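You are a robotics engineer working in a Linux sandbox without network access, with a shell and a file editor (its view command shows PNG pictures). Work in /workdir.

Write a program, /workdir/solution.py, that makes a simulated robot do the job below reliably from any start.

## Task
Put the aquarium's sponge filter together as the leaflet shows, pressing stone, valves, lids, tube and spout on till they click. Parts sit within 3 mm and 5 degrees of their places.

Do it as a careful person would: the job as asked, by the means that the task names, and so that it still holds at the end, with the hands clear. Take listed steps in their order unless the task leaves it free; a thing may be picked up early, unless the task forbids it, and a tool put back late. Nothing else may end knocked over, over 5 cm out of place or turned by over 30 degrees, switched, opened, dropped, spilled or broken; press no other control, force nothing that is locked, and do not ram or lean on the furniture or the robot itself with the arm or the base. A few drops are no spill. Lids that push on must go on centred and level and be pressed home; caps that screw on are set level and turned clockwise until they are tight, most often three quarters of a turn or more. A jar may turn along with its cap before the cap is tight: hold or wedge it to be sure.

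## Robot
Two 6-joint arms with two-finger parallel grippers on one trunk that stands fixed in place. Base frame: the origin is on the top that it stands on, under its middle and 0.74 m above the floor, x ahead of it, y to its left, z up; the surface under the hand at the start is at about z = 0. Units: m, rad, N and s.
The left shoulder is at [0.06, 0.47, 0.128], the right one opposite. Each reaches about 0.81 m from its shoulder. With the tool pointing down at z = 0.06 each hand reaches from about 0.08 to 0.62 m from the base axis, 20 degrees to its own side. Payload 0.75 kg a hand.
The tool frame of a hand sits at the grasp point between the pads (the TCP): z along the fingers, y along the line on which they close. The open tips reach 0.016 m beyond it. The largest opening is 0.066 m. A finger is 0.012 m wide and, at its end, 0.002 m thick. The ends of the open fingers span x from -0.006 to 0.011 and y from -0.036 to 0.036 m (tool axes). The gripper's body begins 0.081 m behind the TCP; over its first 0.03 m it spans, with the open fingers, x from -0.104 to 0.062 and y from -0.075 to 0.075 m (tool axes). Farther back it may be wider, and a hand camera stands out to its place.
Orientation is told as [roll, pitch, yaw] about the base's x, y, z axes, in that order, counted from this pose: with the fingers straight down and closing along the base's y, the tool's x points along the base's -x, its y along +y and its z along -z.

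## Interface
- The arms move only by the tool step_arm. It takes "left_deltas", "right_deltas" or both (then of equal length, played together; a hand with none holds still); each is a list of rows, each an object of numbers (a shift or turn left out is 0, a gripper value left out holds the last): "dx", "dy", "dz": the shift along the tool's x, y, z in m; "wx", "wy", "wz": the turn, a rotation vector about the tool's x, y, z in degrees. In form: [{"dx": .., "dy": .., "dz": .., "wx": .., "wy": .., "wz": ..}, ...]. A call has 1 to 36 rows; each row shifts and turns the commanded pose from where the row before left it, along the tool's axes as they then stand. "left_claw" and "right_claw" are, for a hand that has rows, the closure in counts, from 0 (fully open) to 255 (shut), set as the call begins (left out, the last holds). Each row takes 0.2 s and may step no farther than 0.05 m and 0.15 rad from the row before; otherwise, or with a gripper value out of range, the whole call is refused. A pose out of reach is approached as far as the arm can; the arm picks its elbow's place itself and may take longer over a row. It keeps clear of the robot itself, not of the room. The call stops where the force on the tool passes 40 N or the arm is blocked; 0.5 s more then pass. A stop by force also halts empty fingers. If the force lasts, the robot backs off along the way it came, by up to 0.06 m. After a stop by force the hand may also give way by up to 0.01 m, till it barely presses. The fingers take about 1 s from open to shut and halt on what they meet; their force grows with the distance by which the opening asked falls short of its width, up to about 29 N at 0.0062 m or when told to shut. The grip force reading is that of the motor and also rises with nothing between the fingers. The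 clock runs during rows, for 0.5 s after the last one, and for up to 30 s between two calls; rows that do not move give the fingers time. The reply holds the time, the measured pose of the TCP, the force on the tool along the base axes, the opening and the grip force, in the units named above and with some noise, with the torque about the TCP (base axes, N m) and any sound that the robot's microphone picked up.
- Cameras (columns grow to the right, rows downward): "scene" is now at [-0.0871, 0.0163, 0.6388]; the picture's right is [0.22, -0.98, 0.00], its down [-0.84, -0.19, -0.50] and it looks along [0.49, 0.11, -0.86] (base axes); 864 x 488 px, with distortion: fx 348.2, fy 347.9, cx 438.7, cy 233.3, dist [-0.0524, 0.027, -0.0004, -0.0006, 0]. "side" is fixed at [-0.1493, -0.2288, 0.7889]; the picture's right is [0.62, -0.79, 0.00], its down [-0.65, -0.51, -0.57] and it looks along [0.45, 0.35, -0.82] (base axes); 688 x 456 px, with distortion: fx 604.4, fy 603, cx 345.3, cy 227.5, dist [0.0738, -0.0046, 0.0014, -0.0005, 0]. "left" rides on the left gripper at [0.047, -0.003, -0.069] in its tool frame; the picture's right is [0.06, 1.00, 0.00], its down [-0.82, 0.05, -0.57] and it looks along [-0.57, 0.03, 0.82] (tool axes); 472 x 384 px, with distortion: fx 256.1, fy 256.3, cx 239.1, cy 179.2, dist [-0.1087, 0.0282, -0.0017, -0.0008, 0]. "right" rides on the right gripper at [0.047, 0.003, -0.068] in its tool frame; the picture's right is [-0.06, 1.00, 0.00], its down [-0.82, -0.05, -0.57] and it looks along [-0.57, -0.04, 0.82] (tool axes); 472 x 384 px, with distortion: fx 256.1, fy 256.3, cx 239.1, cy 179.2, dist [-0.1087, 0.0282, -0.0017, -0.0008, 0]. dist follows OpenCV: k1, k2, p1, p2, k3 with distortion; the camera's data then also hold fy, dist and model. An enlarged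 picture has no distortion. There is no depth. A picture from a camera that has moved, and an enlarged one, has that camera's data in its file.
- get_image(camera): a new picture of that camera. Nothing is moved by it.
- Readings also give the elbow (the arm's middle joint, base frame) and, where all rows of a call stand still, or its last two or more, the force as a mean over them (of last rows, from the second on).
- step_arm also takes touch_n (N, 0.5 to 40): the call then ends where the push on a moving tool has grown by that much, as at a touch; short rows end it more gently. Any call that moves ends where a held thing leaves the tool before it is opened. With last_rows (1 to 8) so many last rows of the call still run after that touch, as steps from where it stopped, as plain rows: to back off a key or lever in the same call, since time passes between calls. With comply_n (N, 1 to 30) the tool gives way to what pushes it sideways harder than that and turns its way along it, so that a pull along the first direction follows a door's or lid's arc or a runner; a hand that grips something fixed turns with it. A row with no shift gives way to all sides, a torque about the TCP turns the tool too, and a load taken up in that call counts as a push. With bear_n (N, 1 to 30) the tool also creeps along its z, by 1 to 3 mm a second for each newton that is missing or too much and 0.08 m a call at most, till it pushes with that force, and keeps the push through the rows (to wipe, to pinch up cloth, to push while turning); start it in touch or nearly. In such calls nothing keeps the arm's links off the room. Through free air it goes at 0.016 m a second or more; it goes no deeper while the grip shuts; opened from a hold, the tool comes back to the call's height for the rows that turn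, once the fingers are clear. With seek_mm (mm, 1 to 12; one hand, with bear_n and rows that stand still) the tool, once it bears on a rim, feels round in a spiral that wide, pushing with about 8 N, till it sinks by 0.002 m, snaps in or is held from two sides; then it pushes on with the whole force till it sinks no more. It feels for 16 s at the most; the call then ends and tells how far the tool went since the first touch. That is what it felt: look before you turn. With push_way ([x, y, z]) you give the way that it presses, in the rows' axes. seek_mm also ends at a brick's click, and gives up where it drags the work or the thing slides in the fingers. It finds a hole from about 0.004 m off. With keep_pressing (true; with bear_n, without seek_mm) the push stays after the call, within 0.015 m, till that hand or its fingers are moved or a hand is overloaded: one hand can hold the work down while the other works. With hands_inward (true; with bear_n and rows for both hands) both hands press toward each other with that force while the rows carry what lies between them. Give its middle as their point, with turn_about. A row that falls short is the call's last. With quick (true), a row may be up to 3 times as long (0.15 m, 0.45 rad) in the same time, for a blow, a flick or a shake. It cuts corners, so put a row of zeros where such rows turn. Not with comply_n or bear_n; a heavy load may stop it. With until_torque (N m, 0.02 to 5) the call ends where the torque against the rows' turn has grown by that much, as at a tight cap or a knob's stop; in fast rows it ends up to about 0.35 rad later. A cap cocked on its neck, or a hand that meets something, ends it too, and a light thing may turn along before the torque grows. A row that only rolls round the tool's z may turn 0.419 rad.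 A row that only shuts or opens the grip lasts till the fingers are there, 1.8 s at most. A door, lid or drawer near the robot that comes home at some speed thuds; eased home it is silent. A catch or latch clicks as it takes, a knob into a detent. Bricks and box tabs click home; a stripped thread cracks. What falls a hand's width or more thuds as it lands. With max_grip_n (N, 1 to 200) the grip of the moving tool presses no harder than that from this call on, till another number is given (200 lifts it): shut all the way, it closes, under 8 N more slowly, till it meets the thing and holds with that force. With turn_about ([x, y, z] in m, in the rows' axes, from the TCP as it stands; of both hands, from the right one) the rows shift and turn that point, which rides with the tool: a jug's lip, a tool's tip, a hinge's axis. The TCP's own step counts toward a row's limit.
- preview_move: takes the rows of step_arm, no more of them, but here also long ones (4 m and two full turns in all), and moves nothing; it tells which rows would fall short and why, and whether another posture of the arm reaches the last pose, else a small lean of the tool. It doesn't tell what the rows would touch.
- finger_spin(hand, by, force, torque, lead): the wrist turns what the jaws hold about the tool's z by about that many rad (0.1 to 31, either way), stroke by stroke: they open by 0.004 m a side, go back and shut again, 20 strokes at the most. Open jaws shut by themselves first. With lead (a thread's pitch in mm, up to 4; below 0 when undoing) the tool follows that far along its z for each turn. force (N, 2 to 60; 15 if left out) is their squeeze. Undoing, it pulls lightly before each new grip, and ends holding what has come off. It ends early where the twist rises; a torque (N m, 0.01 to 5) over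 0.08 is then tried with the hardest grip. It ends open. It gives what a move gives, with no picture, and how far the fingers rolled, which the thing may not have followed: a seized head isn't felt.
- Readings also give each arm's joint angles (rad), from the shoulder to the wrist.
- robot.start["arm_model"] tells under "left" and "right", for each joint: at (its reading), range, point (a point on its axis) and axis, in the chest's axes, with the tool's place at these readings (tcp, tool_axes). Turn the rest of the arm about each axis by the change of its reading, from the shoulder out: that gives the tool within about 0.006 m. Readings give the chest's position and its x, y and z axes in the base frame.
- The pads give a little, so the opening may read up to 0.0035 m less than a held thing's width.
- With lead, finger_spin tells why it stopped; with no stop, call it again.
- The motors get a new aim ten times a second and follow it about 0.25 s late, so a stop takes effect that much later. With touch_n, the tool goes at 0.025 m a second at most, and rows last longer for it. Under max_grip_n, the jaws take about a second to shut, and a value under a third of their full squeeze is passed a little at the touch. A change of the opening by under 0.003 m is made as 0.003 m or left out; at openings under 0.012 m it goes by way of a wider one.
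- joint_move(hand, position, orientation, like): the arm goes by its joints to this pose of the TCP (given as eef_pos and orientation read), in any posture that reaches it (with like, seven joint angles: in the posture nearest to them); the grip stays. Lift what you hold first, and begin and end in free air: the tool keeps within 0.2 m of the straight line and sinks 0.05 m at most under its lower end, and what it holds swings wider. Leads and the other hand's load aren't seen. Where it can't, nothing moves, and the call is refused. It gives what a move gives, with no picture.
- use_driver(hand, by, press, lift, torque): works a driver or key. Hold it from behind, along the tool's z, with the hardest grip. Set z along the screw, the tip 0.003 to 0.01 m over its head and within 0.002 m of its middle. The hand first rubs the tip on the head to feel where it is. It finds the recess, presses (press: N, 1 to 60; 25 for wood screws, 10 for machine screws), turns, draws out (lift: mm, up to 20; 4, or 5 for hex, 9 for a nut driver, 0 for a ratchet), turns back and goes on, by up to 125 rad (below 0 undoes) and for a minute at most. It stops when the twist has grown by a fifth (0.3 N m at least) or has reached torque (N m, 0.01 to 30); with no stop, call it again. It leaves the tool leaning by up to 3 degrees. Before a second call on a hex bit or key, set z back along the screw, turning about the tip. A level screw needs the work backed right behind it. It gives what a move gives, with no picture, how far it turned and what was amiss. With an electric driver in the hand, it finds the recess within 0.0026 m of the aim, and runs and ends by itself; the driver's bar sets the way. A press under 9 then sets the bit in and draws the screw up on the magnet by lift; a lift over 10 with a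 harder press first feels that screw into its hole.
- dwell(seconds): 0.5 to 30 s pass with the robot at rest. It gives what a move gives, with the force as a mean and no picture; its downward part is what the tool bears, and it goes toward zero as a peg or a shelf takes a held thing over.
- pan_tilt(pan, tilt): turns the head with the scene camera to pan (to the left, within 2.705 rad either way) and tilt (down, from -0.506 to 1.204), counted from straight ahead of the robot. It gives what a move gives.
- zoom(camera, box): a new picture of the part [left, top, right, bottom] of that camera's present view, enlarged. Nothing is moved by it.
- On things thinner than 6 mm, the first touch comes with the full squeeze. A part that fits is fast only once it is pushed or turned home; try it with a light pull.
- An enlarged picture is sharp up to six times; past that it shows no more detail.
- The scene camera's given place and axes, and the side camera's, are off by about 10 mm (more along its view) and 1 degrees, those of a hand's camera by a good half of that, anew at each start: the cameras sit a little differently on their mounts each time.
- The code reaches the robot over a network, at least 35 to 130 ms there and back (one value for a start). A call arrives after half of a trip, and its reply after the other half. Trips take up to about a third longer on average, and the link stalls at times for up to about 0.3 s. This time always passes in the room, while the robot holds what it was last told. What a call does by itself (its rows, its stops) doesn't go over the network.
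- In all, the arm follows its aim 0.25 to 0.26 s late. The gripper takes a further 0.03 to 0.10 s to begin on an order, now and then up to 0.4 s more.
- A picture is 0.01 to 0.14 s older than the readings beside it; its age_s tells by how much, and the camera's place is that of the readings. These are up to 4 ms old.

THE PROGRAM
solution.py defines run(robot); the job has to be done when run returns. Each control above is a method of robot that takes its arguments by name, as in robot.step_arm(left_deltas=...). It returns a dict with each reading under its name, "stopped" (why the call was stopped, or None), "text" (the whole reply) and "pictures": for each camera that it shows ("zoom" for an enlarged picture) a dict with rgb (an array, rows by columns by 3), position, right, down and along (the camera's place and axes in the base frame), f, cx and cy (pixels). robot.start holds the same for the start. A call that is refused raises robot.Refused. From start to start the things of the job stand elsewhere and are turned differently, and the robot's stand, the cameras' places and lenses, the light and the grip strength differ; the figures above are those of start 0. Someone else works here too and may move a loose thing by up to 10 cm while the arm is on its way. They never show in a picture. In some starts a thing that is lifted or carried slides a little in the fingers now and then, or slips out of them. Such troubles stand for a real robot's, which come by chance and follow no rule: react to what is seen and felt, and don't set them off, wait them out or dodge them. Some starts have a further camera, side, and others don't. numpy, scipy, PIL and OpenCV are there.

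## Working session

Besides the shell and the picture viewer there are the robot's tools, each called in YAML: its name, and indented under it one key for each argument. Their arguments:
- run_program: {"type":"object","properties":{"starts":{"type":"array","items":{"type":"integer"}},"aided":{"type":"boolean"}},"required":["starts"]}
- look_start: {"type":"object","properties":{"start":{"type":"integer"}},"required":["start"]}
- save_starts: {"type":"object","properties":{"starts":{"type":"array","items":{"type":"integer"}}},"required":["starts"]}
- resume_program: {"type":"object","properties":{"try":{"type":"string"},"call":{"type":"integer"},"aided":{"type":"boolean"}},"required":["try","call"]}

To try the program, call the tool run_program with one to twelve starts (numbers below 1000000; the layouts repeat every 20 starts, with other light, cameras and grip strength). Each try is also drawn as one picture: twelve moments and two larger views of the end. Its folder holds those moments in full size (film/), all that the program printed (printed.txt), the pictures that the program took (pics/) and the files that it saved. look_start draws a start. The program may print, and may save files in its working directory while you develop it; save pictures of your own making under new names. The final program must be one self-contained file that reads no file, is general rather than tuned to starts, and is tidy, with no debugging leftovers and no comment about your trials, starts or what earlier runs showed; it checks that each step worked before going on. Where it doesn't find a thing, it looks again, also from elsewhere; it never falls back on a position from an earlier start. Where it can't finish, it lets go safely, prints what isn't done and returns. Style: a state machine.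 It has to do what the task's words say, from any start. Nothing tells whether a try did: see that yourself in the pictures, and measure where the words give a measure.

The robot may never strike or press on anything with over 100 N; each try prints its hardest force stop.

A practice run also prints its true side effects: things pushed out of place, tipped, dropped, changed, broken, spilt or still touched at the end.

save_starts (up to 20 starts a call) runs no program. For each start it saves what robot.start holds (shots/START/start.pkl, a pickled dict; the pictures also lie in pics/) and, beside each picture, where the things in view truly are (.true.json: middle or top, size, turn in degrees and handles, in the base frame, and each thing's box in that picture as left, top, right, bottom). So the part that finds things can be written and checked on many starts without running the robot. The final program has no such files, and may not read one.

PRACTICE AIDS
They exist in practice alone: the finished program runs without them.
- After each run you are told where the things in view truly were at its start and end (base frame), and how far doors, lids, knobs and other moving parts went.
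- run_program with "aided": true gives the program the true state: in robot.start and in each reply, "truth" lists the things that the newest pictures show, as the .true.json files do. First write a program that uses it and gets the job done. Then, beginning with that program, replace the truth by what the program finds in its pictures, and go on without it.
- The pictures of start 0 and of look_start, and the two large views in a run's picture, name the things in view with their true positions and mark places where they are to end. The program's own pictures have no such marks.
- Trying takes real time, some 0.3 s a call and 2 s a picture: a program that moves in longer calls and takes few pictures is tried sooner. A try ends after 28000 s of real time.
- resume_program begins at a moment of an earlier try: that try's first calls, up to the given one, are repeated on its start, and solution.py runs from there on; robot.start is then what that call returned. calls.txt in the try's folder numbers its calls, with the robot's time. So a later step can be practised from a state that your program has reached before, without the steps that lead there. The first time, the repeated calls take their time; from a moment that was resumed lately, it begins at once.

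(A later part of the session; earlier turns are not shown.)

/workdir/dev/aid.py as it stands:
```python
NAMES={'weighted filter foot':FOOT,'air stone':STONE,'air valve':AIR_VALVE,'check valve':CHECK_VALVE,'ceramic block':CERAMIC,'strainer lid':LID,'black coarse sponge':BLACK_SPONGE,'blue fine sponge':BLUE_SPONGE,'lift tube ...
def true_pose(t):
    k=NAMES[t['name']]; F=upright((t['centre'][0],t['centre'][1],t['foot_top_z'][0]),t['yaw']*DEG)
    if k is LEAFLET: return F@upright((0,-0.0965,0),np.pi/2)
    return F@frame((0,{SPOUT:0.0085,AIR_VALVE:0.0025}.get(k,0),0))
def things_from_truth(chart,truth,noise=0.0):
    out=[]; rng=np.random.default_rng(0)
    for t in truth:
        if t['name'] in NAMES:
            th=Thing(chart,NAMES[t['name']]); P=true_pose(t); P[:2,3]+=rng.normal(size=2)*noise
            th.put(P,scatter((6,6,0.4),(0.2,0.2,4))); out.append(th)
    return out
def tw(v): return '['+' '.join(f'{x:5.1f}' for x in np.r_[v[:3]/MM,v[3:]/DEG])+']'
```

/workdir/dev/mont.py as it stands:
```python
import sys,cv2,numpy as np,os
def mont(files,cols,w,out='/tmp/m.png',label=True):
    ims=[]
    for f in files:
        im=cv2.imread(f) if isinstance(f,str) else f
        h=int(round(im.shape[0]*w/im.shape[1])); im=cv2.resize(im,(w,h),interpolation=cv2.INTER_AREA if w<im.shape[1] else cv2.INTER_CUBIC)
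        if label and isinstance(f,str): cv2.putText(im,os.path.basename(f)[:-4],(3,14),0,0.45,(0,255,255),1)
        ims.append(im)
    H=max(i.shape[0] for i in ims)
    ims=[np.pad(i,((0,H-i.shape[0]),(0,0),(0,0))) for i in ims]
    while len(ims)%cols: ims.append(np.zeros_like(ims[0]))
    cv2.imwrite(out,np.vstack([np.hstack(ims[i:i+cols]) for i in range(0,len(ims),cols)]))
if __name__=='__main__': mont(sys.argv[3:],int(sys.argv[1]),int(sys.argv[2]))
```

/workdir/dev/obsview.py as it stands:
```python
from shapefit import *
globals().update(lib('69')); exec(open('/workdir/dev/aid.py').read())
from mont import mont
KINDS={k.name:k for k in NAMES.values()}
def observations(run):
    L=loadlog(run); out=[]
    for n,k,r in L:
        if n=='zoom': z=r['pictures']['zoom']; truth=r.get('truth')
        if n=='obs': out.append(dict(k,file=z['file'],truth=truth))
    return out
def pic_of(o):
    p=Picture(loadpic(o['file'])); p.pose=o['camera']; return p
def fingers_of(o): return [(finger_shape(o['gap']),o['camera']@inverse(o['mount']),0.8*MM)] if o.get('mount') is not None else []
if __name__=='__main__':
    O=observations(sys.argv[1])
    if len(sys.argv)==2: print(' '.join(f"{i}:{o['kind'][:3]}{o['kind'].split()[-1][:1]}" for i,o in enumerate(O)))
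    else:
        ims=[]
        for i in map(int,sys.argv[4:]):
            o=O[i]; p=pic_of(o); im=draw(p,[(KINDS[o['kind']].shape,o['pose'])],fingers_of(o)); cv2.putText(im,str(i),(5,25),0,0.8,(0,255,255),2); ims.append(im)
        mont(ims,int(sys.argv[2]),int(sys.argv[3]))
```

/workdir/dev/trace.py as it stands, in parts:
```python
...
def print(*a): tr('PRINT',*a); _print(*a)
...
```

```bash
cd /workdir/runs/016_start44; grep -E "^==|!!|PRINT|MOVED|find " trace.txt | head -70; grep -n "ceramic" trace.txt | sed -n 1,70p | cut -c1-170
```

```text
== prepare air stone t=0 call=0
== survey air stone t=13 call=5
   find foot True [270.33 139.33  -0.01] 100 0.62/0.84 0.57/0.83 0.42/0.87 T(259,134,b0,tilt0,yaw100)
   find leaflet True [537.13 147.2    0.05] -1 0.71/0.86 0.70/0.87 0.31/0.84 None
   find tray True [317.08 -77.65  -0.03] 1 0.78/1.00 0.78/1.00 0.73/1.00 T(293,347,b0,tilt0,yaw-90)
   find tray True [303.93 352.09   0.02] 0 0.73/1.00 0.73/1.00 0.43/1.00 T(293,347,b0,tilt0,yaw-90)
   find spout True [ 256.71 -118.04    4.05] -87 0.74/0.82 0.44/0.88 0.41/0.94 T(237,-124,b4,tilt0,yaw-89)
   find strainer lid True [ 329.57 -135.72    3.92] -0 0.89/0.94 0.87/0.91 0.50/0.80 T(317,-141,b4,tilt0,yaw-89)
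   find strainer lid True [315.84 411.36   3.92] -0 0.86/0.92 0.50/0.79 0.27/0.70 T(305,405,b4,tilt0,yaw-90)
   find black sponge True [364.9  343.92   4.32] 1 0.66/0.93 0.65/0.94 0.59/0.94 T(355,339,b4,tilt0,yaw-90)
   find blue sponge True [377.01 -67.84   4.36] 1 0.68/0.97 0.64/0.97 0.41/0.75 T(366,-74,b4,tilt0,yaw-89)
   find ceramic block True [423.75 128.58  -0.03] -0 0.64/0.93 0.62/0.92 0.35/0.98 T(413,123,b0,tilt0,yaw121)
   find ceramic block True [320.43 -19.23   3.97] -0 0.63/0.92 0.38/1.00 0.32/1.00 T(309,-25,b4,tilt0,yaw-89)
   find air valve True [243.89 351.77   3.93] -88 0.72/0.64 0.61/0.52 0.61/0.53 T(230,347,b4,tilt0,yaw-90)
   find lift tube True [256.44 -38.3    3.91] -0 0.75/0.97 0.55/0.96 0.46/1.00 T(244,-44,b4,tilt0,yaw-89)
   find air stone True [243.34 413.56   3.99] 0 0.79/0.89 0.47/0.64 0.42/0.33 T(233,409,b4,tilt0,yaw-90)
   find check valve True [244.29 289.99   3.94] -0 0.74/0.58 0.36/0.27 0.28/0.37 T(233,285,b4,tilt0,yaw-90)
== choose air stone t=14 call=15
== fetch air stone t=14 call=15
== thread air stone t=60 call=26
== press air stone t=74 call=38
   !! left ['heard: snap'] None
== release air stone t=80 call=43
== check air stone t=84 call=46
== choose air valve t=84 call=48
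== fetch air valve t=84 call=48
== thread air valve t=104 call=62
== press air valve t=124 call=77
   !! left ['heard: snap'] None
== release air valve t=135 call=86
== check air valve t=139 call=89
== choose check valve t=139 call=91
== fetch check valve t=139 call=91
== thread check valve t=158 call=102
== press check valve t=171 call=115
   !! left ['heard: snap'] None
== release check valve t=176 call=120
== check check valve t=182 call=123
== choose ceramic block t=182 call=125
== fetch ceramic block t=182 call=125
== thread ceramic block t=203 call=140
== press ceramic block t=215 call=151
== release ceramic block t=226 call=160
   MOVED t=230.2 ceramic block [0.309, -0.025, 0.022] yaw -89.0 -> [0.269, 0.081, 0.03] yaw 121.0 tilt 0
   MOVED t=230.2 ceramic block [0.269, 0.081, 0.03] yaw 121.0 -> [0.309, -0.025, 0.022] yaw -89.0 tilt 0
== check ceramic block t=230 call=163
   MOVED t=None ceramic block [0.309, -0.025, 0.022] yaw -89.0 -> [0.269, 0.081, 0.03] yaw 121.0 tilt 0
   MOVED t=None ceramic block [0.269, 0.081, 0.03] yaw 121.0 -> [0.309, -0.025, 0.022] yaw -89.0 tilt 0
   MOVED t=None ceramic block [0.309, -0.025, 0.022] yaw -89.0 -> [0.269, 0.081, 0.03] yaw 121.0 tilt 0
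   MOVED t=None ceramic block [0.269, 0.081, 0.03] yaw 121.0 -> [0.309, -0.025, 0.022] yaw -89.0 tilt 0
== choose ceramic block t=230 call=165
== fetch ceramic block t=230 call=165
   MOVED t=243.5 ceramic block [0.309, -0.025, 0.022] yaw -89.0 -> [0.269, 0.081, 0.03] yaw 121.0 tilt 0
   MOVED t=243.5 ceramic block [0.269, 0.081, 0.03] yaw 121.0 -> [0.309, -0.025, 0.022] yaw -89.0 tilt 0
   MOVED t=244.7 ceramic block [0.309, -0.025, 0.022] yaw -89.0 -> [0.269, 0.081, 0.03] yaw 121.0 tilt 0
   MOVED t=244.7 ceramic block [0.269, 0.081, 0.03] yaw 121.0 -> [0.309, -0.025, 0.022] yaw -89.0 tilt 0
   MOVED t=246.4 ceramic block [0.309, -0.025, 0.022] yaw -89.0 -> [0.269, 0.081, 0.03] yaw 121.0 tilt 0
   MOVED t=246.4 ceramic block [0.269, 0.081, 0.03] yaw 121.0 -> [0.309, -0.025, 0.022] yaw -89.0 tilt 0
   MOVED t=None ceramic block [0.309, -0.025, 0.022] yaw -89.0 -> [0.269, 0.081, 0.03] yaw 121.0 tilt 0
   MOVED t=None ceramic block [0.269, 0.081, 0.03] yaw 121.0 -> [0.309, -0.025, 0.022] yaw -89.0 tilt 0
PRINT Setback: the ceramic block is not where it was
== recover ceramic block t=246 call=169
   MOVED t=247.7 ceramic block [0.309, -0.025, 0.022] yaw -89.0 -> [0.269, 0.081, 0.03] yaw 121.0 tilt 0
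   MOVED t=247.7 ceramic block [0.269, 0.081, 0.03] yaw 121.0 -> [0.309, -0.025, 0.022] yaw -89.0 tilt 0
   MOVED t=248.7 ceramic block [0.309, -0.025, 0.022] yaw -89.0 -> [0.269, 0.081, 0.03] yaw 121.0 tilt 0
   MOVED t=248.7 ceramic block [0.269, 0.081, 0.03] yaw 121.0 -> [0.309, -0.025, 0.022] yaw -89.0 tilt 0
== survey ceramic block t=249 call=171
   MOVED t=254.2 ceramic block [0.309, -0.025, 0.022] yaw -89.0 -> [0.269, 0.081, 0.03] yaw 121.0 tilt 0
   MOVED t=254.2 ceramic block [0.269, 0.081, 0.03] yaw 121.0 -> [0.309, -0.025, 0.022] yaw -89.0 tilt 0
   MOVED t=256.5 ceramic block [0.309, -0.025, 0.022] yaw -89.0 -> [0.269, 0.081, 0.03] yaw 121.0 tilt 0
23:     obs9 ceramic block  n=202 sup=0.64 tint=0.93 sur= 0.2 d=[  0.5   0.1  -0.6  -0.1   0.1  -0.0] ok=True
24:   find ceramic block True [423.75 128.58  -0.03] -0 0.64/0.93 0.62/0.92 0.35/0.98 T(413,123,b0,tilt0,yaw121)
25:     obs10 ceramic block  n=202 sup=0.63 tint=0.91 sur= 0.1 d=[  0.5  -0.0  -0.7  -0.0   0.1  -0.0] ok=True
26:   find ceramic block True [320.43 -19.23   3.97] -0 0.63/0.92 0.38/1.00 0.32/1.00 T(309,-25,b4,tilt0,yaw-89)
158:== choose ceramic block t=182 call=125
160:== fetch ceramic block t=182 call=125
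163:     obs47 ceramic block  n=195 sup=0.63 tint=0.83 sur= 0.2 d=[  0.6   0.3  -0.1  -0.1  -0.1  -0.0] ok=True
164:     obs48 ceramic block  n=194 sup=0.59 tint=0.86 sur= 0.5 d=[  0.9   0.5   0.0  -0.1  -0.1   0.0] ok=True
165:     obs48 ceramic block  n=194 sup=0.59 tint=0.86 sur= 0.1 d=[  0.9   0.5   0.0  -0.1  -0.1   0.0] ok=True
167:     obs49 ceramic block  n=194 sup=0.62 tint=0.88 sur= 0.1 d=[ -0.1  -0.1  -0.1   0.0   0.0  -0.0] ok=True
169:     obs50 ceramic block  n=178 sup=0.79 tint=0.87 sur= 0.2 d=[ -0.1   0.2   0.1   0.0   0.1  -0.0] ok=True
171:== thread ceramic block t=203 call=140
174:     obs52 ceramic block  n=178 sup=0.79 tint=0.81 sur= 0.1 d=[ -0.1   0.0   0.0   0.1   0.1   0.0] ok=True
177:     obs54 ceramic block  n=178 sup=0.77 tint=0.87 sur= 0.1 d=[ -0.1   0.0   0.1   0.0   0.1  -0.0] ok=True
182:== press ceramic block t=215 call=151
192:== release ceramic block t=226 call=160
195:   MOVED t=230.2 ceramic block [0.309, -0.025, 0.022] yaw -89.0 -> [0.269, 0.081, 0.03] yaw 121.0 tilt 0
196:   MOVED t=230.2 ceramic block [0.269, 0.081, 0.03] yaw 121.0 -> [0.309, -0.025, 0.022] yaw -89.0 tilt 0
197:== check ceramic block t=230 call=163
198:   MOVED t=None ceramic block [0.309, -0.025, 0.022] yaw -89.0 -> [0.269, 0.081, 0.03] yaw 121.0 tilt 0
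199:   MOVED t=None ceramic block [0.269, 0.081, 0.03] yaw 121.0 -> [0.309, -0.025, 0.022] yaw -89.0 tilt 0
201:   MOVED t=None ceramic block [0.309, -0.025, 0.022] yaw -89.0 -> [0.269, 0.081, 0.03] yaw 121.0 tilt 0
202:   MOVED t=None ceramic block [0.269, 0.081, 0.03] yaw 121.0 -> [0.309, -0.025, 0.022] yaw -89.0 tilt 0
203:     obs56 ceramic block  n=171 sup=0.71 tint=0.62 sur= 0.1 d=[  0.1   0.3   0.1  -0.2   0.1  -0.0] ok=True
204:== choose ceramic block t=230 call=165
206:== fetch ceramic block t=230 call=165
207:   MOVED t=243.5 ceramic block [0.309, -0.025, 0.022] yaw -89.0 -> [0.269, 0.081, 0.03] yaw 121.0 tilt 0
208:   MOVED t=243.5 ceramic block [0.269, 0.081, 0.03] yaw 121.0 -> [0.309, -0.025, 0.022] yaw -89.0 tilt 0
209:   MOVED t=244.7 ceramic block [0.309, -0.025, 0.022] yaw -89.0 -> [0.269, 0.081, 0.03] yaw 121.0 tilt 0
210:   MOVED t=244.7 ceramic block [0.269, 0.081, 0.03] yaw 121.0 -> [0.309, -0.025, 0.022] yaw -89.0 tilt 0
212:   MOVED t=246.4 ceramic block [0.309, -0.025, 0.022] yaw -89.0 -> [0.269, 0.081, 0.03] yaw 121.0 tilt 0
213:   MOVED t=246.4 ceramic block [0.269, 0.081, 0.03] yaw 121.0 -> [0.309, -0.025, 0.022] yaw -89.0 tilt 0
215:   MOVED t=None ceramic block [0.309, -0.025, 0.022] yaw -89.0 -> [0.269, 0.081, 0.03] yaw 121.0 tilt 0
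216:   MOVED t=None ceramic block [0.269, 0.081, 0.03] yaw 121.0 -> [0.309, -0.025, 0.022] yaw -89.0 tilt 0
217:     obs57 ceramic block  n=  0 sup=0.00 tint=0.00 sur= 0.0 d=[  0.0   0.0   0.0   0.0   0.0   0.0] ok=False
218:     obs57 ceramic block  n=  0 sup=0.00 tint=0.00 sur= 0.0 d=[  0.0   0.0   0.0   0.0   0.0   0.0] ok=False
219:PRINT Setback: the ceramic block is not where it was
220:== recover ceramic block t=246 call=169
221:   MOVED t=247.7 ceramic block [0.309, -0.025, 0.022] yaw -89.0 -> [0.269, 0.081, 0.03] yaw 121.0 tilt 0
222:   MOVED t=247.7 ceramic block [0.269, 0.081, 0.03] yaw 121.0 -> [0.309, -0.025, 0.022] yaw -89.0 tilt 0
223:   MOVED t=248.7 ceramic block [0.309, -0.025, 0.022] yaw -89.0 -> [0.269, 0.081, 0.03] yaw 121.0 tilt 0
224:   MOVED t=248.7 ceramic block [0.269, 0.081, 0.03] yaw 121.0 -> [0.309, -0.025, 0.022] yaw -89.0 tilt 0
225:== survey ceramic block t=249 call=171
226:   MOVED t=254.2 ceramic block [0.309, -0.025, 0.022] yaw -89.0 -> [0.269, 0.081, 0.03] yaw 121.0 tilt 0
227:   MOVED t=254.2 ceramic block [0.269, 0.081, 0.03] yaw 121.0 -> [0.309, -0.025, 0.022] yaw -89.0 tilt 0
228:   MOVED t=256.5 ceramic block [0.309, -0.025, 0.022] yaw -89.0 -> [0.269, 0.081, 0.03] yaw 121.0 tilt 0
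229:   MOVED t=256.5 ceramic block [0.269, 0.081, 0.03] yaw 121.0 -> [0.309, -0.025, 0.022] yaw -89.0 tilt 0
231:   MOVED t=257.6 ceramic block [0.309, -0.025, 0.022] yaw -89.0 -> [0.269, 0.081, 0.03] yaw 121.0 tilt 0
232:   MOVED t=257.6 ceramic block [0.269, 0.081, 0.03] yaw 121.0 -> [0.309, -0.025, 0.022] yaw -89.0 tilt 0
233:   MOVED t=None ceramic block [0.309, -0.025, 0.022] yaw -89.0 -> [0.269, 0.081, 0.03] yaw 121.0 tilt 0
234:   MOVED t=None ceramic block [0.269, 0.081, 0.03] yaw 121.0 -> [0.309, -0.025, 0.022] yaw -89.0 tilt 0
235:   MOVED t=None ceramic block [0.309, -0.025, 0.022] yaw -89.0 -> [0.269, 0.081, 0.03] yaw 121.0 tilt 0
236:   MOVED t=None ceramic block [0.269, 0.081, 0.03] yaw 121.0 -> [0.309, -0.025, 0.022] yaw -89.0 tilt 0
237:   MOVED t=None ceramic block [0.309, -0.025, 0.022] yaw -89.0 -> [0.269, 0.081, 0.03] yaw 121.0 tilt 0
238:   MOVED t=None ceramic block [0.269, 0.081, 0.03] yaw 121.0 -> [0.309, -0.025, 0.022] yaw -89.0 tilt 0
239:   MOVED t=None ceramic block [0.309, -0.025, 0.022] yaw -89.0 -> [0.269, 0.081, 0.03] yaw 121.0 tilt 0
240:   MOVED t=None ceramic block [0.269, 0.081, 0.03] yaw 121.0 -> [0.309, -0.025, 0.022] yaw -89.0 tilt 0
241:   MOVED t=None ceramic block [0.309, -0.025, 0.022] yaw -89.0 -> [0.269, 0.081, 0.03] yaw 121.0 tilt 0
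242:   MOVED t=None ceramic block [0.269, 0.081, 0.03] yaw 121.0 -> [0.309, -0.025, 0.022] yaw -89.0 tilt 0
243:   MOVED t=None ceramic block [0.309, -0.025, 0.022] yaw -89.0 -> [0.269, 0.081, 0.03] yaw 121.0 tilt 0
244:   MOVED t=None ceramic block [0.269, 0.081, 0.03] yaw 121.0 -> [0.309, -0.025, 0.022] yaw -89.0 tilt 0
245:   MOVED t=None ceramic block [0.309, -0.025, 0.022] yaw -89.0 -> [0.269, 0.081, 0.03] yaw 121.0 tilt 0
246:   MOVED t=None ceramic block [0.269, 0.081, 0.03] yaw 121.0 -> [0.309, -0.025, 0.022] yaw -89.0 tilt 0
247:   MOVED t=None ceramic block [0.309, -0.025, 0.022] yaw -89.0 -> [0.269, 0.081, 0.03] yaw 121.0 tilt 0
248:   MOVED t=None ceramic block [0.269, 0.081, 0.03] yaw 121.0 -> [0.309, -0.025, 0.022] yaw -89.0 tilt 0
249:   MOVED t=None ceramic block [0.309, -0.025, 0.022] yaw -89.0 -> [0.269, 0.081, 0.03] yaw 121.0 tilt 0
250:   MOVED t=None ceramic block [0.269, 0.081, 0.03] yaw 121.0 -> [0.309, -0.025, 0.022] yaw -89.0 tilt 0
262:     obs67 ceramic block  n=153 sup=0.72 tint=0.90 sur= 0.2 d=[  0.4  -0.0  -0.6   0.0   0.0  -0.1] ok=True
264:== choose ceramic block t=258 call=183
266:== fetch ceramic block t=258 call=183
```

```bash
cd /workdir; sed -i "s/^KINDS={k.name:k for k in NAMES.values()}/KINDS={k.name:k for k in NAMES.values()}; KINDS.update({'rinsing tray':TRAY,'small parts tray':TRAY})/" dev/obsview.py; grep -v MOVED runs/016_start44/trace.txt | sed -n '/== choose ceramic block t=230/,+12p' | cut -c1-200; cd dev; python3 obsview.py 16_44 2 700 57 47
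```

```text
== choose ceramic block t=230 call=165
   plan left take -105/35 (-2.7) leave -90 (-2.0) spot [150. 130.   0.]
== fetch ceramic block t=230 call=165
   travel -> None (2) tip [316.52 -22.84 178.52] F [-3.9  4.5 -0.8] gap 48.5  
   spread -> None (1) tip [316.87 -22.38 178.22] F [-1.3  2.4 -2.2] gap 60.7  
     obs57 ceramic block  n=  0 sup=0.00 tint=0.00 sur= 0.0 d=[  0.0   0.0   0.0   0.0   0.0   0.0] ok=False
     obs57 ceramic block  n=  0 sup=0.00 tint=0.00 sur= 0.0 d=[  0.0   0.0   0.0   0.0   0.0   0.0] ok=False
PRINT Setback: the ceramic block is not where it was
== recover ceramic block t=246 call=169
== survey ceramic block t=249 call=171
   travel -> None (2) tip [256.99 659.22 262.18] F [-4.3 -4.5 -5.2] gap 60.7  
     obs58 foot           n=650 sup=0.72 tint=0.91 sur= 1.8 d=[  0.4   0.3  -1.1  -0.0   0.0   0.1] ok=True
     obs59 leaflet        n=144 sup=0.79 tint=0.88 sur= 1.3 d=[ -3.4   0.2   6.3  -0.5  -0.2  -0.0] ok=True
```

View /tmp/m.png

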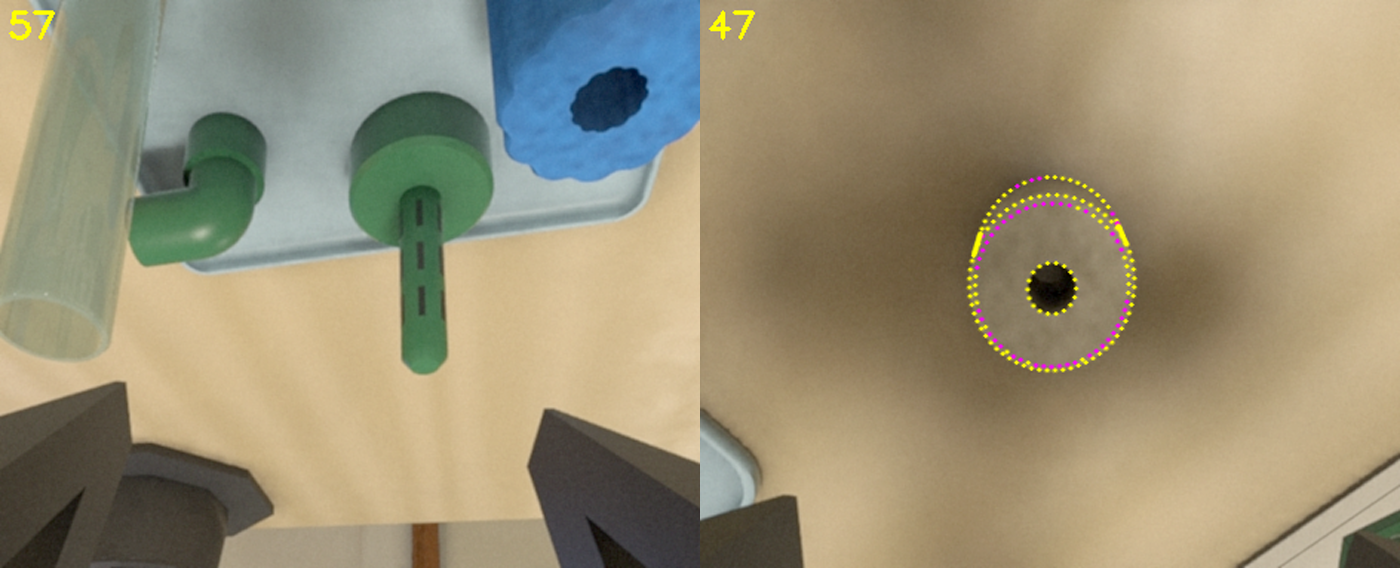

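```bash
cd /workdir; grep -v MOVED runs/016_start45/trace.txt | sed -n '/== choose black sponge/,/== survey/p' | cut -c1-200 | head -90; grep -v MOVED runs/016_start45/trace.txt | grep -B14 "lid is not where" | cut -c1-200; python3 -c "
import pickle
L=pickle.load(open('runs/016_start45/log.pkl','rb'))
for t in L[0][2]['truth'][:3]: print(t)
"
```

```text
== choose black sponge t=583 call=414
   plan left take -30/0 (-0.0) leave -60 (-0.0) spot None
== fetch black sponge t=583 call=414
   travel -> None (1) tip [359.89 341.04 177.75] F [ 8.7 -4.   1.5] gap 26.3  
   spread -> None (1) tip [359.88 341.02 177.75] F [ 5.5 -2.7  0.7] gap 66.0  
     obs140 black sponge   n=178 sup=0.66 tint=1.00 sur=11.2 d=[ -0.5   1.9   5.4   0.2   0.2  -0.0] ok=True
     obs141 black sponge   n=178 sup=0.73 tint=1.00 sur= 1.0 d=[ -0.1   0.9   0.2  -0.1  -0.2  -0.1] ok=True
   settle -> True (0) tip [360.32 341.43  77.26] F [1.3 1.4 3.2] gap 66.0  
     obs142 black sponge   n=178 sup=0.74 tint=1.00 sur= 2.7 d=[ -0.1   0.6  -1.2   0.0  -0.0  -0.0] ok=True
   settle -> True (2) tip [359.68 342.12  45.12] F [ 1.   0.2 -1.4] gap 66.0  
     obs143 black sponge   n=161 sup=0.14 tint=0.82 sur= 3.3 d=[ -0.5   0.5  -1.1  -0.4   0.8   0.1] ok=False
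     obs143 black sponge   n=155 sup=0.22 tint=0.90 sur= 8.6 d=[  7.6  -5.2  -6.2  -2.9  -3.9   2.7] ok=False
   pick -> None (12) at [282.34  54.84 -22.07] tilt 0.2 T(361,347,b27,tilt0,yaw-90) F [ 1.2 -0.2 -4.1] gap 39.8  
== thread black sponge t=600 call=426
   travel -> None (1) at [ 1.77 -0.44 88.54] tilt 1.0 T(230,89,b138,tilt1,yaw-119) F [ 0.8 -1.7  4.7] gap 39.8  
     obs144 foot           n=314 sup=0.79 tint=0.70 sur= 0.4 d=[ -0.7  -0.2  -0.0  -0.0  -0.1   0.1] ok=True
     obs145 strainer lid   n=104 sup=0.74 tint=1.00 sur= 0.4 d=[  0.1  -0.2   0.3  -0.0   0.1   0.0] ok=True
     obs146 black sponge   n=163 sup=0.20 tint=0.63 sur= 3.0 d=[ -0.1  -0.2  -1.4   0.4  -0.6  -0.6] ok=False
     obs146 black sponge   n=155 sup=0.26 tint=0.89 sur=11.1 d=[  3.7  -8.4  -6.6  -4.0  -2.2   1.1] ok=False
   regard -> None (3) at [ 3.66 -0.62 89.28] tilt 1.0 T(230,89,b137,tilt1,yaw-119) F [ 0.8 -1.7  4.7] gap 39.8  
     obs147 foot           n=311 sup=0.80 tint=0.71 sur= 0.4 d=[  0.2  -0.0  -0.5   0.0  -0.1  -0.1] ok=True
     obs148 strainer lid   n= 99 sup=0.77 tint=0.98 sur= 0.2 d=[ -0.0   0.1   0.2  -0.0   0.1  -0.0] ok=True
     obs149 black sponge   n=163 sup=0.17 tint=0.63 sur= 3.7 d=[  0.1  -0.2  -1.3   0.4  -0.7  -1.7] ok=False
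     obs149 black sponge   n=155 sup=0.25 tint=0.89 sur=12.3 d=[  4.3  -8.8  -7.3  -3.9  -2.3   3.3] ok=False
   regard -> None (3) at [ 0.98 -0.14 76.77] tilt 0.3 T(229,88,b125,tilt0,yaw-119) F [ 4.3 -7.7  3.7] gap 39.8  
   settle -> True (1) at [-0.03 -0.25 74.27] tilt 0.5 T(228,87,b122,tilt2,yaw-119) F [-4.1  8.1 -1.2] gap 39.8  
     obs150 foot           n=306 sup=0.79 tint=0.74 sur= 0.7 d=[ -0.3  -0.1  -0.1  -0.0   0.0   0.0] ok=True
     obs151 strainer lid   n=102 sup=0.77 tint=0.93 sur= 6.5 d=[ -0.3   0.6   0.7   0.0   0.1  -0.0] ok=True
     obs152 black sponge   n=166 sup=0.20 tint=0.80 sur= 4.1 d=[ -0.5   0.3   0.4   1.1  -0.8  -0.3] ok=False
     obs152 black sponge   n=147 sup=0.35 tint=1.00 sur=11.0 d=[  4.1  -5.0  -7.1   0.3  -1.3   1.4] ok=False
   regard -> None (3) at [-0.63 -1.   72.56] tilt 0.2 T(228,87,b119,tilt3,yaw-119) F [ 3.5 -7.2  6.3] gap 40.8  
   settle -> True (5) at [-0.17  0.35 67.65] tilt 0.5 T(227,89,b116,tilt3,yaw-119) F [-0.5  3.6 -5. ] gap 49.0  
   bear(0.5) -> True (1) at [-0.41 -0.19 65.45] tilt 0.2 T(227,88,b113,tilt4,yaw-119) F [ 0.8 -1.1  1.9] gap 48.6  
   bear(0.5) -> True (1) at [-0.54  0.02 63.85] tilt 0.1 T(227,88,b112,tilt4,yaw-119) F [ 2.2 -5.2  3.4] gap 48.7  
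   bear(0.5) -> True (1) at [-0.59 -0.23 63.35] tilt 0.2 T(227,88,b111,tilt4,yaw-119) F [ 2.4 -3.3  3.2] gap 48.6  
   bear(0.5) -> True (1) at [-0.46 -0.39 63.35] tilt 0.2 T(227,88,b111,tilt4,yaw-119) F [ 1.5 -3.5  3.7] gap 48.6  
   tap -> False (5) at [-0.46 -0.39 63.35] tilt 0.2 T(227,88,b111,tilt4,yaw-119) F [ 1.5 -3.5  3.7] gap 48.6  
     obs153 foot           n=301 sup=0.81 tint=0.74 sur= 0.1 d=[  0.1   0.1  -0.1   0.0  -0.0  -0.0] ok=True
     obs154 strainer lid   n= 95 sup=0.81 tint=0.92 sur= 0.1 d=[ -0.0  -0.1  -0.0  -0.0   0.0   0.0] ok=True
     obs155 black sponge   n=178 sup=0.53 tint=1.00 sur=14.5 d=[  0.6  -0.2  -3.0   2.7   1.2  -0.2] ok=True
     obs155 black sponge   n=178 sup=0.55 tint=1.00 sur= 2.6 d=[  0.5   0.0  -3.3   3.0   1.3  -0.2] ok=True
   regard -> None (3) at [-0.26 -0.75 60.67] tilt 2.7 T(227,88,b110,tilt4,yaw-119) F [ 1.5 -3.5  3.7] gap 48.6  
== press black sponge t=624 call=452
   bear(0.5) -> True (1) at [-0.19 -0.68 49.06] tilt 0.6 T(227,90,b103,tilt2,yaw-119) F [ 5.1 -9.3  1.8] gap 49.1  
   bear(0.5) -> True (1) at [-0.07 -0.77 40.68] tilt 0.2 T(227,90,b95,tilt1,yaw-119) F [ 3.3 -4.8  2.6] gap 48.5  
   bear(0.5) -> True (1) at [-0.37 -1.21 34.71] tilt 0.3 T(227,90,b90,tilt1,yaw-119) F [ 2.1 -2.7  3. ] gap 48.5  
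   bear(0.5) -> True (1) at [-0.39 -1.17 29.83] tilt 0.5 T(226,90,b85,tilt1,yaw-119) F [ 0.3 -0.6  4.2] gap 48.8  
   bear(0.5) -> True (1) at [-0.3  -0.81 25.13] tilt 0.6 T(226,90,b81,tilt0,yaw-119) F [ 1.9 -0.8  4.1] gap 48.5  
   bear(0.5) -> True (1) at [-0.22 -1.   20.23] tilt 0.6 T(226,90,b76,tilt1,yaw-119) F [ 0.3 -0.8  3.8] gap 48.8  
   bear(0.5) -> True (1) at [-0.32 -0.94 15.72] tilt 0.4 T(226,90,b72,tilt0,yaw-119) F [ 1.7 -1.1  3.4] gap 48.8  
   bear(0.5) -> True (1) at [-0.43 -1.29 14.02] tilt 0.4 T(227,90,b70,tilt0,yaw-119) F [ 0.4 -0.4  5.2] gap 48.8  
   bear(0.5) -> True (1) at [-0.26 -1.67 13.22] tilt 0.4 T(227,90,b69,tilt0,yaw-119) F [0.6 0.7 5.5] gap 49.0  
   bear(0.5) -> True (1) at [-0.26 -1.67 12.82] tilt 0.4 T(227,90,b69,tilt0,yaw-119) F [0.7 0.2 5.1] gap 49.1  
   bear(3) -> True (1) at [-0.24 -1.06 11.61] tilt 0.3 T(226,90,b68,tilt1,yaw-119) F [ 1.9 -0.4  2.7] gap 48.6  
   bear(6) -> True (1) at [-0.09 -0.23 10.19] tilt 0.1 T(226,90,b66,tilt0,yaw-119) F [0.  2.5 3.7] gap 49.0  
== release black sponge t=640 call=464
   bear(0) -> True (1) at [-0.25 -0.35  9.79] tilt 0.1 T(226,90,b66,tilt0,yaw-119) F [ 1.3 -1.8 -2.6] gap 48.4  
   spread -> None (1) at [-0.65 -0.22  9.99] tilt 0.1 T(226,90,b53,tilt0,yaw-118) F [ 2.2 -1.7 -3.3] gap 60.5  
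== check black sponge t=644 call=467
     obs156 foot           n=297 sup=0.74 tint=0.78 sur= 0.5 d=[ -0.2  -0.1  -0.4  -0.0  -0.0  -0.0] ok=True
     obs157 black sponge   n=173 sup=0.69 tint=1.00 sur=13.1 d=[ -1.2   2.3   4.6  -0.2   0.0   1.3] ok=True
== push black sponge t=644 call=469
   settle -> True (2) tip [222.77  89.14 129.12] F [-3.1  8.4 -1.3] gap 60.5  
   settle -> True (4) tip [222.86  89.58 125.01] F [ 0.2 -0.3 -2.9] gap 60.5  
   bear(0.5) -> True (1) tip [222.49  88.46 124.32] F [ 3.5 -2.8 13.3] gap 0.0  
   bear(0.5) -> True (1) tip [222.5   88.44 124.32] F [ 1.4 -1.9 14.6] gap 0.0  
   bear(4) -> True (1) tip [222.4   88.54 124.32] F [-1.9  2.9  5.1] gap 0.0  
   bear(8) -> True (1) tip [222.39  88.61 124.32] F [ 1.2 -1.  11.7] gap 0.0  
   bear(12) -> True (1) tip [222.39  88.61 124.32] F [ 1.7 -0.7 13.9] gap 0.0  
   bear(16) -> True (1) tip [222.36  88.68 124.31] F [-1.7  3.  15.7] gap 0.0  
   bear(20) -> True (1) tip [222.45  88.67 124.31] F [ 1.6 -6.1 25.4] gap 0.0  
   bear(24) -> True (1) tip [222.45  88.67 124.31] F [ 1.  -2.3 26.2] gap 0.0  
   bear(28) -> True (1) tip [222.45  88.77 124.31] F [ 3.5 -7.9 35. ] gap 0.0  
   bear(32) -> True (1) tip [222.45  88.77 124.31] F [ 3.  -5.9 38. ] gap 0.0  
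   bear(0) -> True (1) tip [222.3   89.99 124.31] F [-2.6  7.  -2.7] gap 0.0  
   spread -> None (1) tip [222.22  88.72 128.82] F [ 2.1 -4.6 -2.4] gap 59.4  
== check black sponge t=674 call=490
     obs158 foot           n=300 sup=0.75 tint=0.77 sur= 0.6 d=[  0.6   0.0  -0.3   0.0  -0.1   0.0] ok=True
     obs159 black sponge   n=174 sup=0.68 tint=1.00 sur=10.2 d=[ -0.9   2.0   4.1  -0.2   0.0   0.1] ok=True
== push black sponge t=674 call=492
   settle -> True (0) tip [221.96  88.6  128.59] F [ 2.1 -4.6 -2.4] gap 59.4  
   settle -> True (1) tip [223.13  89.67 124.69] F [-1.8  3.9  1.3] gap 59.4  
   bear(0.5) -> True (1) tip [223.11  88.63 124.19] F [ 2.3 -5.6 12.9] gap 0.0  
   bear(0.5) -> True (1) tip [223.11  88.63 124.19] F [ 1.2 -6.4 13.6] gap 0.0  
   bear(4) -> True (1) tip [222.73  88.93 124.29] F [-2.7  1.6  3.7] gap 0.0  
   bear(8) -> True (1) tip [222.93  88.83 124.29] F [ 1.2 -4.5  9.9] gap 0.0  
   bear(12) -> True (1) tip [223.03  88.83 124.19] F [ 0.9 -2.  12.6] gap 0.0  
   bear(16) -> True (1) tip [223.03  88.83 124.19] F [ 0.4 -1.9 17.2] gap 0.0  
   bear(20) -> True (1) tip [223.03  88.93 124.19] F [ 1.6 -5.9 20.4] gap 0.0  
   bear(24) -> True (1) tip [223.03  88.93 124.19] F [ 1.8 -5.9 26.1] gap 0.0  
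== release ceramic block t=396 call=277
   bear(0) -> True (1) at [-0.12 -1.13  0.13] tilt 0.3 T(294,174,b12,tilt0,yaw-74) F [-0.7 -0.5 -0.6] gap 37.4  
   spread -> None (1) at [-0.14 -1.68  0.23] tilt 0.4 T(294,174,b12,tilt0,yaw-74) F [ 0.1 -0.6 -1.3] gap 48.5  
== check ceramic block t=400 call=280
     obs95 foot           n=421 sup=0.69 tint=0.74 sur= 0.1 d=[  0.0  -0.1  -0.2  -0.0   0.0  -0.0] ok=True
     obs96 ceramic block  n=174 sup=0.68 tint=0.56 sur= 0.5 d=[  0.3  -0.5   0.4   0.2   0.1  -0.0] ok=True
== choose strainer lid t=400 call=282
   plan left take -30/0 (-0.0) leave -75 (-0.1) spot None
== fetch strainer lid t=400 call=282
   travel -> None (1) tip [308.93 409.11 175.87] F [ 6.8 -1.6  1.1] gap 48.5  
   spread -> None (1) tip [308.76 409.2  176.37] F [ 5.8 -2.2  2.7] gap 37.4  
     obs97 strainer lid   n=217 sup=0.83 tint=0.84 sur= 0.6 d=[  0.0  -1.2   0.2   0.0  -0.2  -0.0] ok=True
     obs98 strainer lid   n=216 sup=0.07 tint=0.02 sur= 0.5 d=[ -0.6   0.1  -0.4  -0.1   0.0   0.2] ok=False
     obs98 strainer lid   n=213 sup=0.12 tint=0.03 sur=11.4 d=[  2.3 -13.8   0.4  -0.1   0.0  -0.2] ok=False
PRINT Setback: the strainer lid is not where it was
{'name': 'weighted filter foot', 'centre': [0.26, 0.132, 0.019], 'size': [0.18, 0.09, 0.038], 'yaw': 52.0, 'tilt': 0, 'foot_top_z': [0.0, 0.038]}
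{'name': 'ceramic block', 'centre': [0.4, 0.175, 0.018], 'size': [0.039, 0.039, 0.036], 'yaw': 126.0, 'tilt': 0, 'foot_top_z': [0.0, 0.036]}
{'name': 'black coarse sponge', 'centre': [0.362, 0.347, 0.037], 'size': [0.052, 0.052, 0.065], 'yaw': -90.0, 'tilt': 0, 'foot_top_z': [0.004, 0.069]}
```

```bash
cd /workdir/dev; python3 obsview.py 16_45 3 560 140 142 143 146 155 157
```

```text
(no output)
```

View /tmp/m.png

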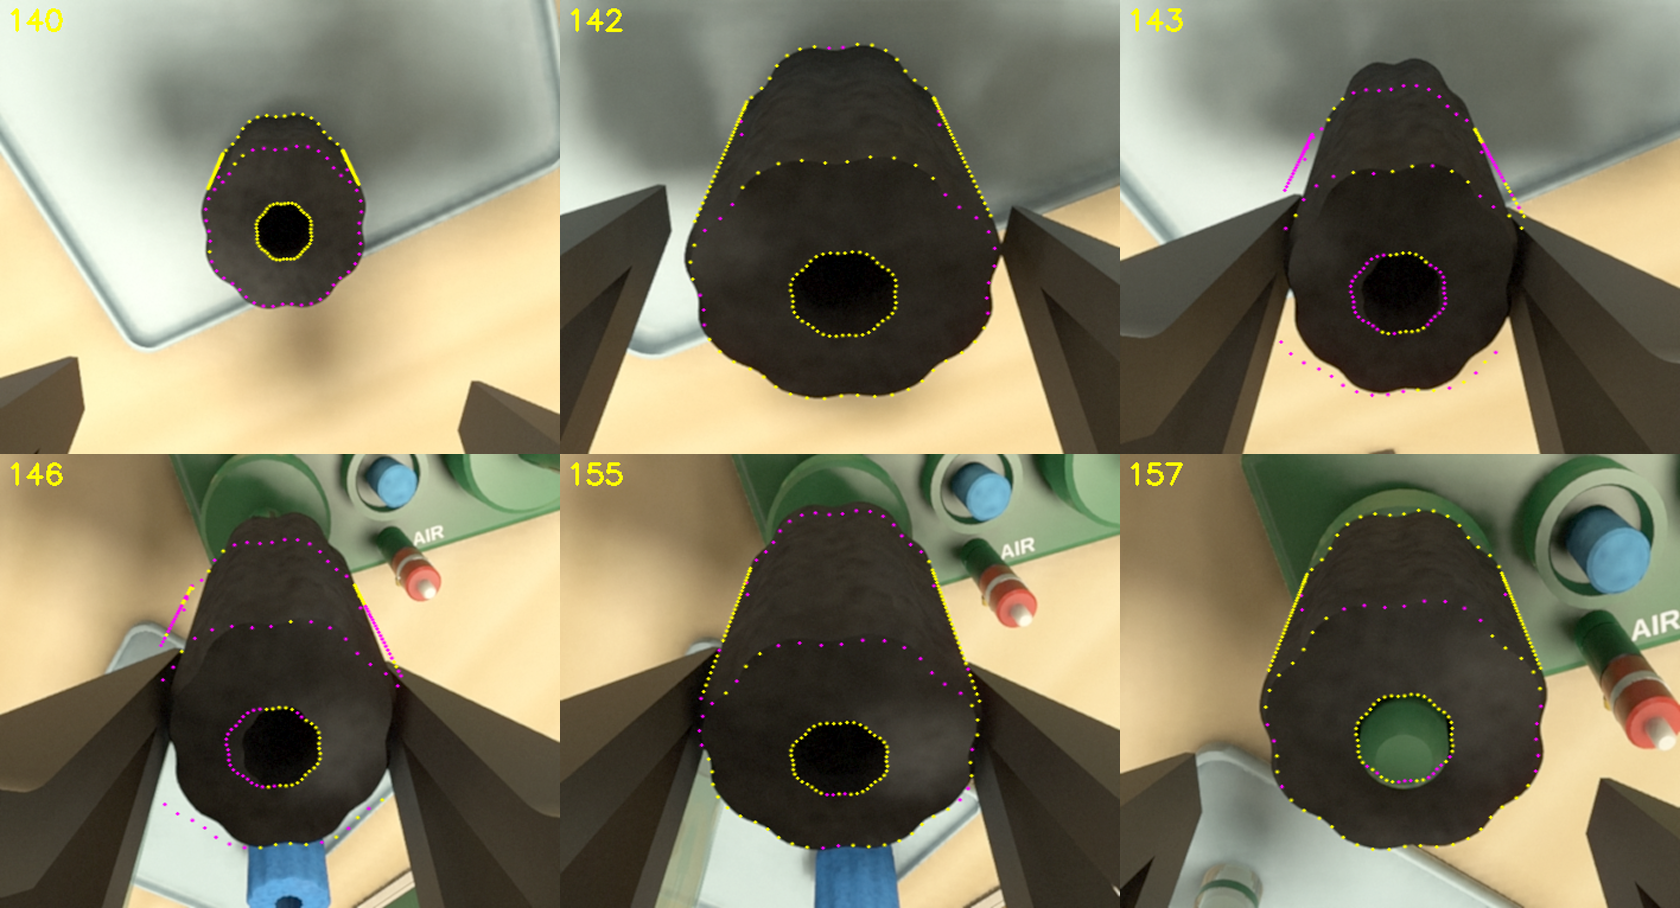

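```bash
cd /workdir; for r in runs/015_start0 runs/015_start41 runs/015_start42 runs/015_start43 runs/016_start45; do echo $r; grep -A3 "== check .* sponge" $r/trace.txt | grep "obs.*sponge" | head -3| cut -c1-130; grep "pick ->" $r/trace.txt | tail -4 | cut -c1-130; done; python3 -c "
import pickle,glob
for r in ['015_start0','015_start41','015_start42','015_start43','016_start44','016_start45','016_start46','016_start47']:
    L=pickle.load(open('runs/'+r+'/log.pkl','rb'))
    print(r,[(t['name'][:5],t['size']) for t in L[0][2]['truth'] if 'sponge' in t['name'] or 'tube' in t['name']])
"
```

```text
runs/015_start0
     obs102 black sponge   n=169 sup=0.69 sur= 8.3 d=[ -0.0   2.5   2.9   0.0  -0.1   1.0] ok=True
     obs123 blue sponge    n=227 sup=0.77 sur=11.2 d=[ -1.8   1.9   3.8  -0.1  -0.1   0.7] ok=True
   pick -> None (19) at [-127.56 -107.33  -33.34] tilt 0.4 T(130,8,b18,tilt1,yaw-60) F [ 0.7  0.3 -5.2] gap 41.4  
   pick -> None (17) at [  48.7  -147.02   -6.24] tilt 2.2 T(243,-50,b17,tilt2,yaw-86) F [  6.9 -23.3   3.3] gap 23.7  
   pick -> None (11) tip [ 245.93 -133.78   27.89] F [ 0.1 -1.8 -5.1] gap 29.2  
   pick -> None (17) at [ -60.55 -178.35 -133.16] tilt 0.5 T(131,-73,b15,tilt0,yaw1) F [-0.4  0.2 -5.8] gap 29.2  
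runs/015_start41
     obs106 black sponge   n=177 sup=0.58 sur=10.4 d=[ -0.3   1.3   3.4   0.1  -0.6   6.5] ok=True
     obs106 black sponge   n=177 sup=0.57 sur= 4.8 d=[ -1.1   1.3   3.4   0.1   0.4   6.4] ok=True
     obs127 blue sponge    n=227 sup=0.71 sur=15.6 d=[ -0.6   2.3   4.0  -0.2   0.2   6.7] ok=True
   pick -> None (15) at [159.87  37.57 -44.81] tilt 0.5 T(130,4,b17,tilt0,yaw-61) F [-0.4  1.6 -5.3] gap 43.6  
   pick -> None (14) at [143.56 121.64  -4.94] tilt 0.5 T(240,-7,b19,tilt1,yaw-90) F [-0.4  1.1 -5.5] gap 24.0  
   pick -> None (16) tip [239.53 -86.39  27.74] F [ 0.9  0.5 -5.6] gap 29.5  
   pick -> None (18) at [ 243.19   74.23 -137.63] tilt 1.1 T(138,-57,b11,tilt1,yaw1) F [-0.2  0.6 -5.9] gap 29.5  
runs/015_start42
     obs100 black sponge   n=172 sup=0.58 sur= 7.6 d=[ -0.2   1.3   2.7   0.1   0.1   5.8] ok=True
     obs100 black sponge   n=173 sup=0.58 sur= 3.9 d=[ -0.2   1.4   2.7   0.1   0.2   6.1] ok=True
     obs115 blue sponge    n=223 sup=0.72 sur= 4.2 d=[ -0.0  -1.4   2.8  -0.1   0.1  -0.4] ok=True
   pick -> None (13) at [-220.01  135.51   -5.8 ] tilt 0.1 T(261,364,b25,tilt0,yaw-90) F [ 0.1 -0.8 -5.6] gap 14.4  
   pick -> None (15) at [231.51  18.31  -8.06] tilt 0.1 T(266,-208,b22,tilt0,yaw-90) F [-1.1  0.3 -6.5] gap 14.4  
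   pick -> None (17) at [-144.16  170.28  -28.18] tilt 0.4 T(312,297,b23,tilt0,yaw-90) F [ 1.6 -2.  -3. ] gap 42.8  
   pick -> None (14) at [177.55  81.47 -28.18] tilt 0.0 T(317,-140,b24,tilt0,yaw-90) F [-1.6 -1.7 -5. ] gap 40.7  
runs/015_start43
     obs102 black sponge   n=174 sup=0.61 sur= 7.1 d=[ -0.6   1.6   3.1  -0.0  -0.1   3.4] ok=True
     obs123 blue sponge    n=224 sup=0.45 sur=11.2 d=[ -1.8   1.9   2.9  -0.1   0.0   4.4] ok=True
     obs123 blue sponge    n=224 sup=0.76 sur=17.1 d=[ -1.8   1.9   3.6   0.0   0.1  13.3] ok=True
   pick -> None (13) tip [ 238.84 -104.08  117.11] F [-0.4  0.7 -5.7] gap 23.2  
   pick -> None (15) at [ 30.43 -86.14  -8.64] tilt 0.4 T(229,-3,b15,tilt1,yaw-91) F [-0.4  0.4 -7. ] gap 23.8  
   pick -> None (14) tip [ 237.83 -185.26   28.92] F [ 1.  -0.2 -6.7] gap 29.4  
   pick -> None (16) at [ -12.09 -172.95 -132.4 ] tilt 0.3 T(140,-49,b17,tilt1,yaw0) F [-0.5  0.3 -6.7] gap 29.1  
runs/016_start45
   pick -> None (12) at [242.   128.44  -0.82] tilt 0.1 T(277,360,b30,tilt0,yaw-91) F [ 0.4 -1.2 -6.4] gap 14.3  
   pick -> None (11) tip [ 299.23 -159.96   51.65] F [ 0.7  1.  -6. ] gap 14.5  
   pick -> None (16) at [-212.47   19.22   -9.31] tilt 0.7 T(147,21,b20,tilt1,yaw-15) F [-0.7 -0.6 -6.6] gap 14.3  
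   pick -> None (12) at [282.34  54.84 -22.07] tilt 0.2 T(361,347,b27,tilt0,yaw-90) F [ 1.2 -0.2 -4.1] gap 39.8  
015_start0 [('black', [0.052, 0.052, 0.065]), ('blue ', [0.052, 0.052, 0.065]), ('lift ', [0.024, 0.024, 0.14])]
015_start41 [('black', [0.052, 0.052, 0.065]), ('blue ', [0.052, 0.052, 0.065]), ('lift ', [0.024, 0.024, 0.14])]
015_start42 [('black', [0.052, 0.052, 0.065]), ('blue ', [0.052, 0.052, 0.065]), ('lift ', [0.024, 0.024, 0.14])]
015_start43 [('black', [0.052, 0.052, 0.065]), ('blue ', [0.052, 0.052, 0.065]), ('lift ', [0.024, 0.024, 0.14])]
016_start44 [('black', [0.052, 0.052, 0.065]), ('blue ', [0.052, 0.052, 0.065]), ('lift ', [0.024, 0.024, 0.14])]
016_start45 [('black', [0.052, 0.052, 0.065]), ('blue ', [0.052, 0.052, 0.065]), ('lift ', [0.024, 0.024, 0.14])]
016_start46 [('black', [0.052, 0.052, 0.065]), ('blue ', [0.052, 0.052, 0.065]), ('lift ', [0.024, 0.024, 0.14])]
016_start47 [('black', [0.052, 0.052, 0.065]), ('blue ', [0.052, 0.052, 0.065]), ('lift ', [0.024, 0.024, 0.14])]
```

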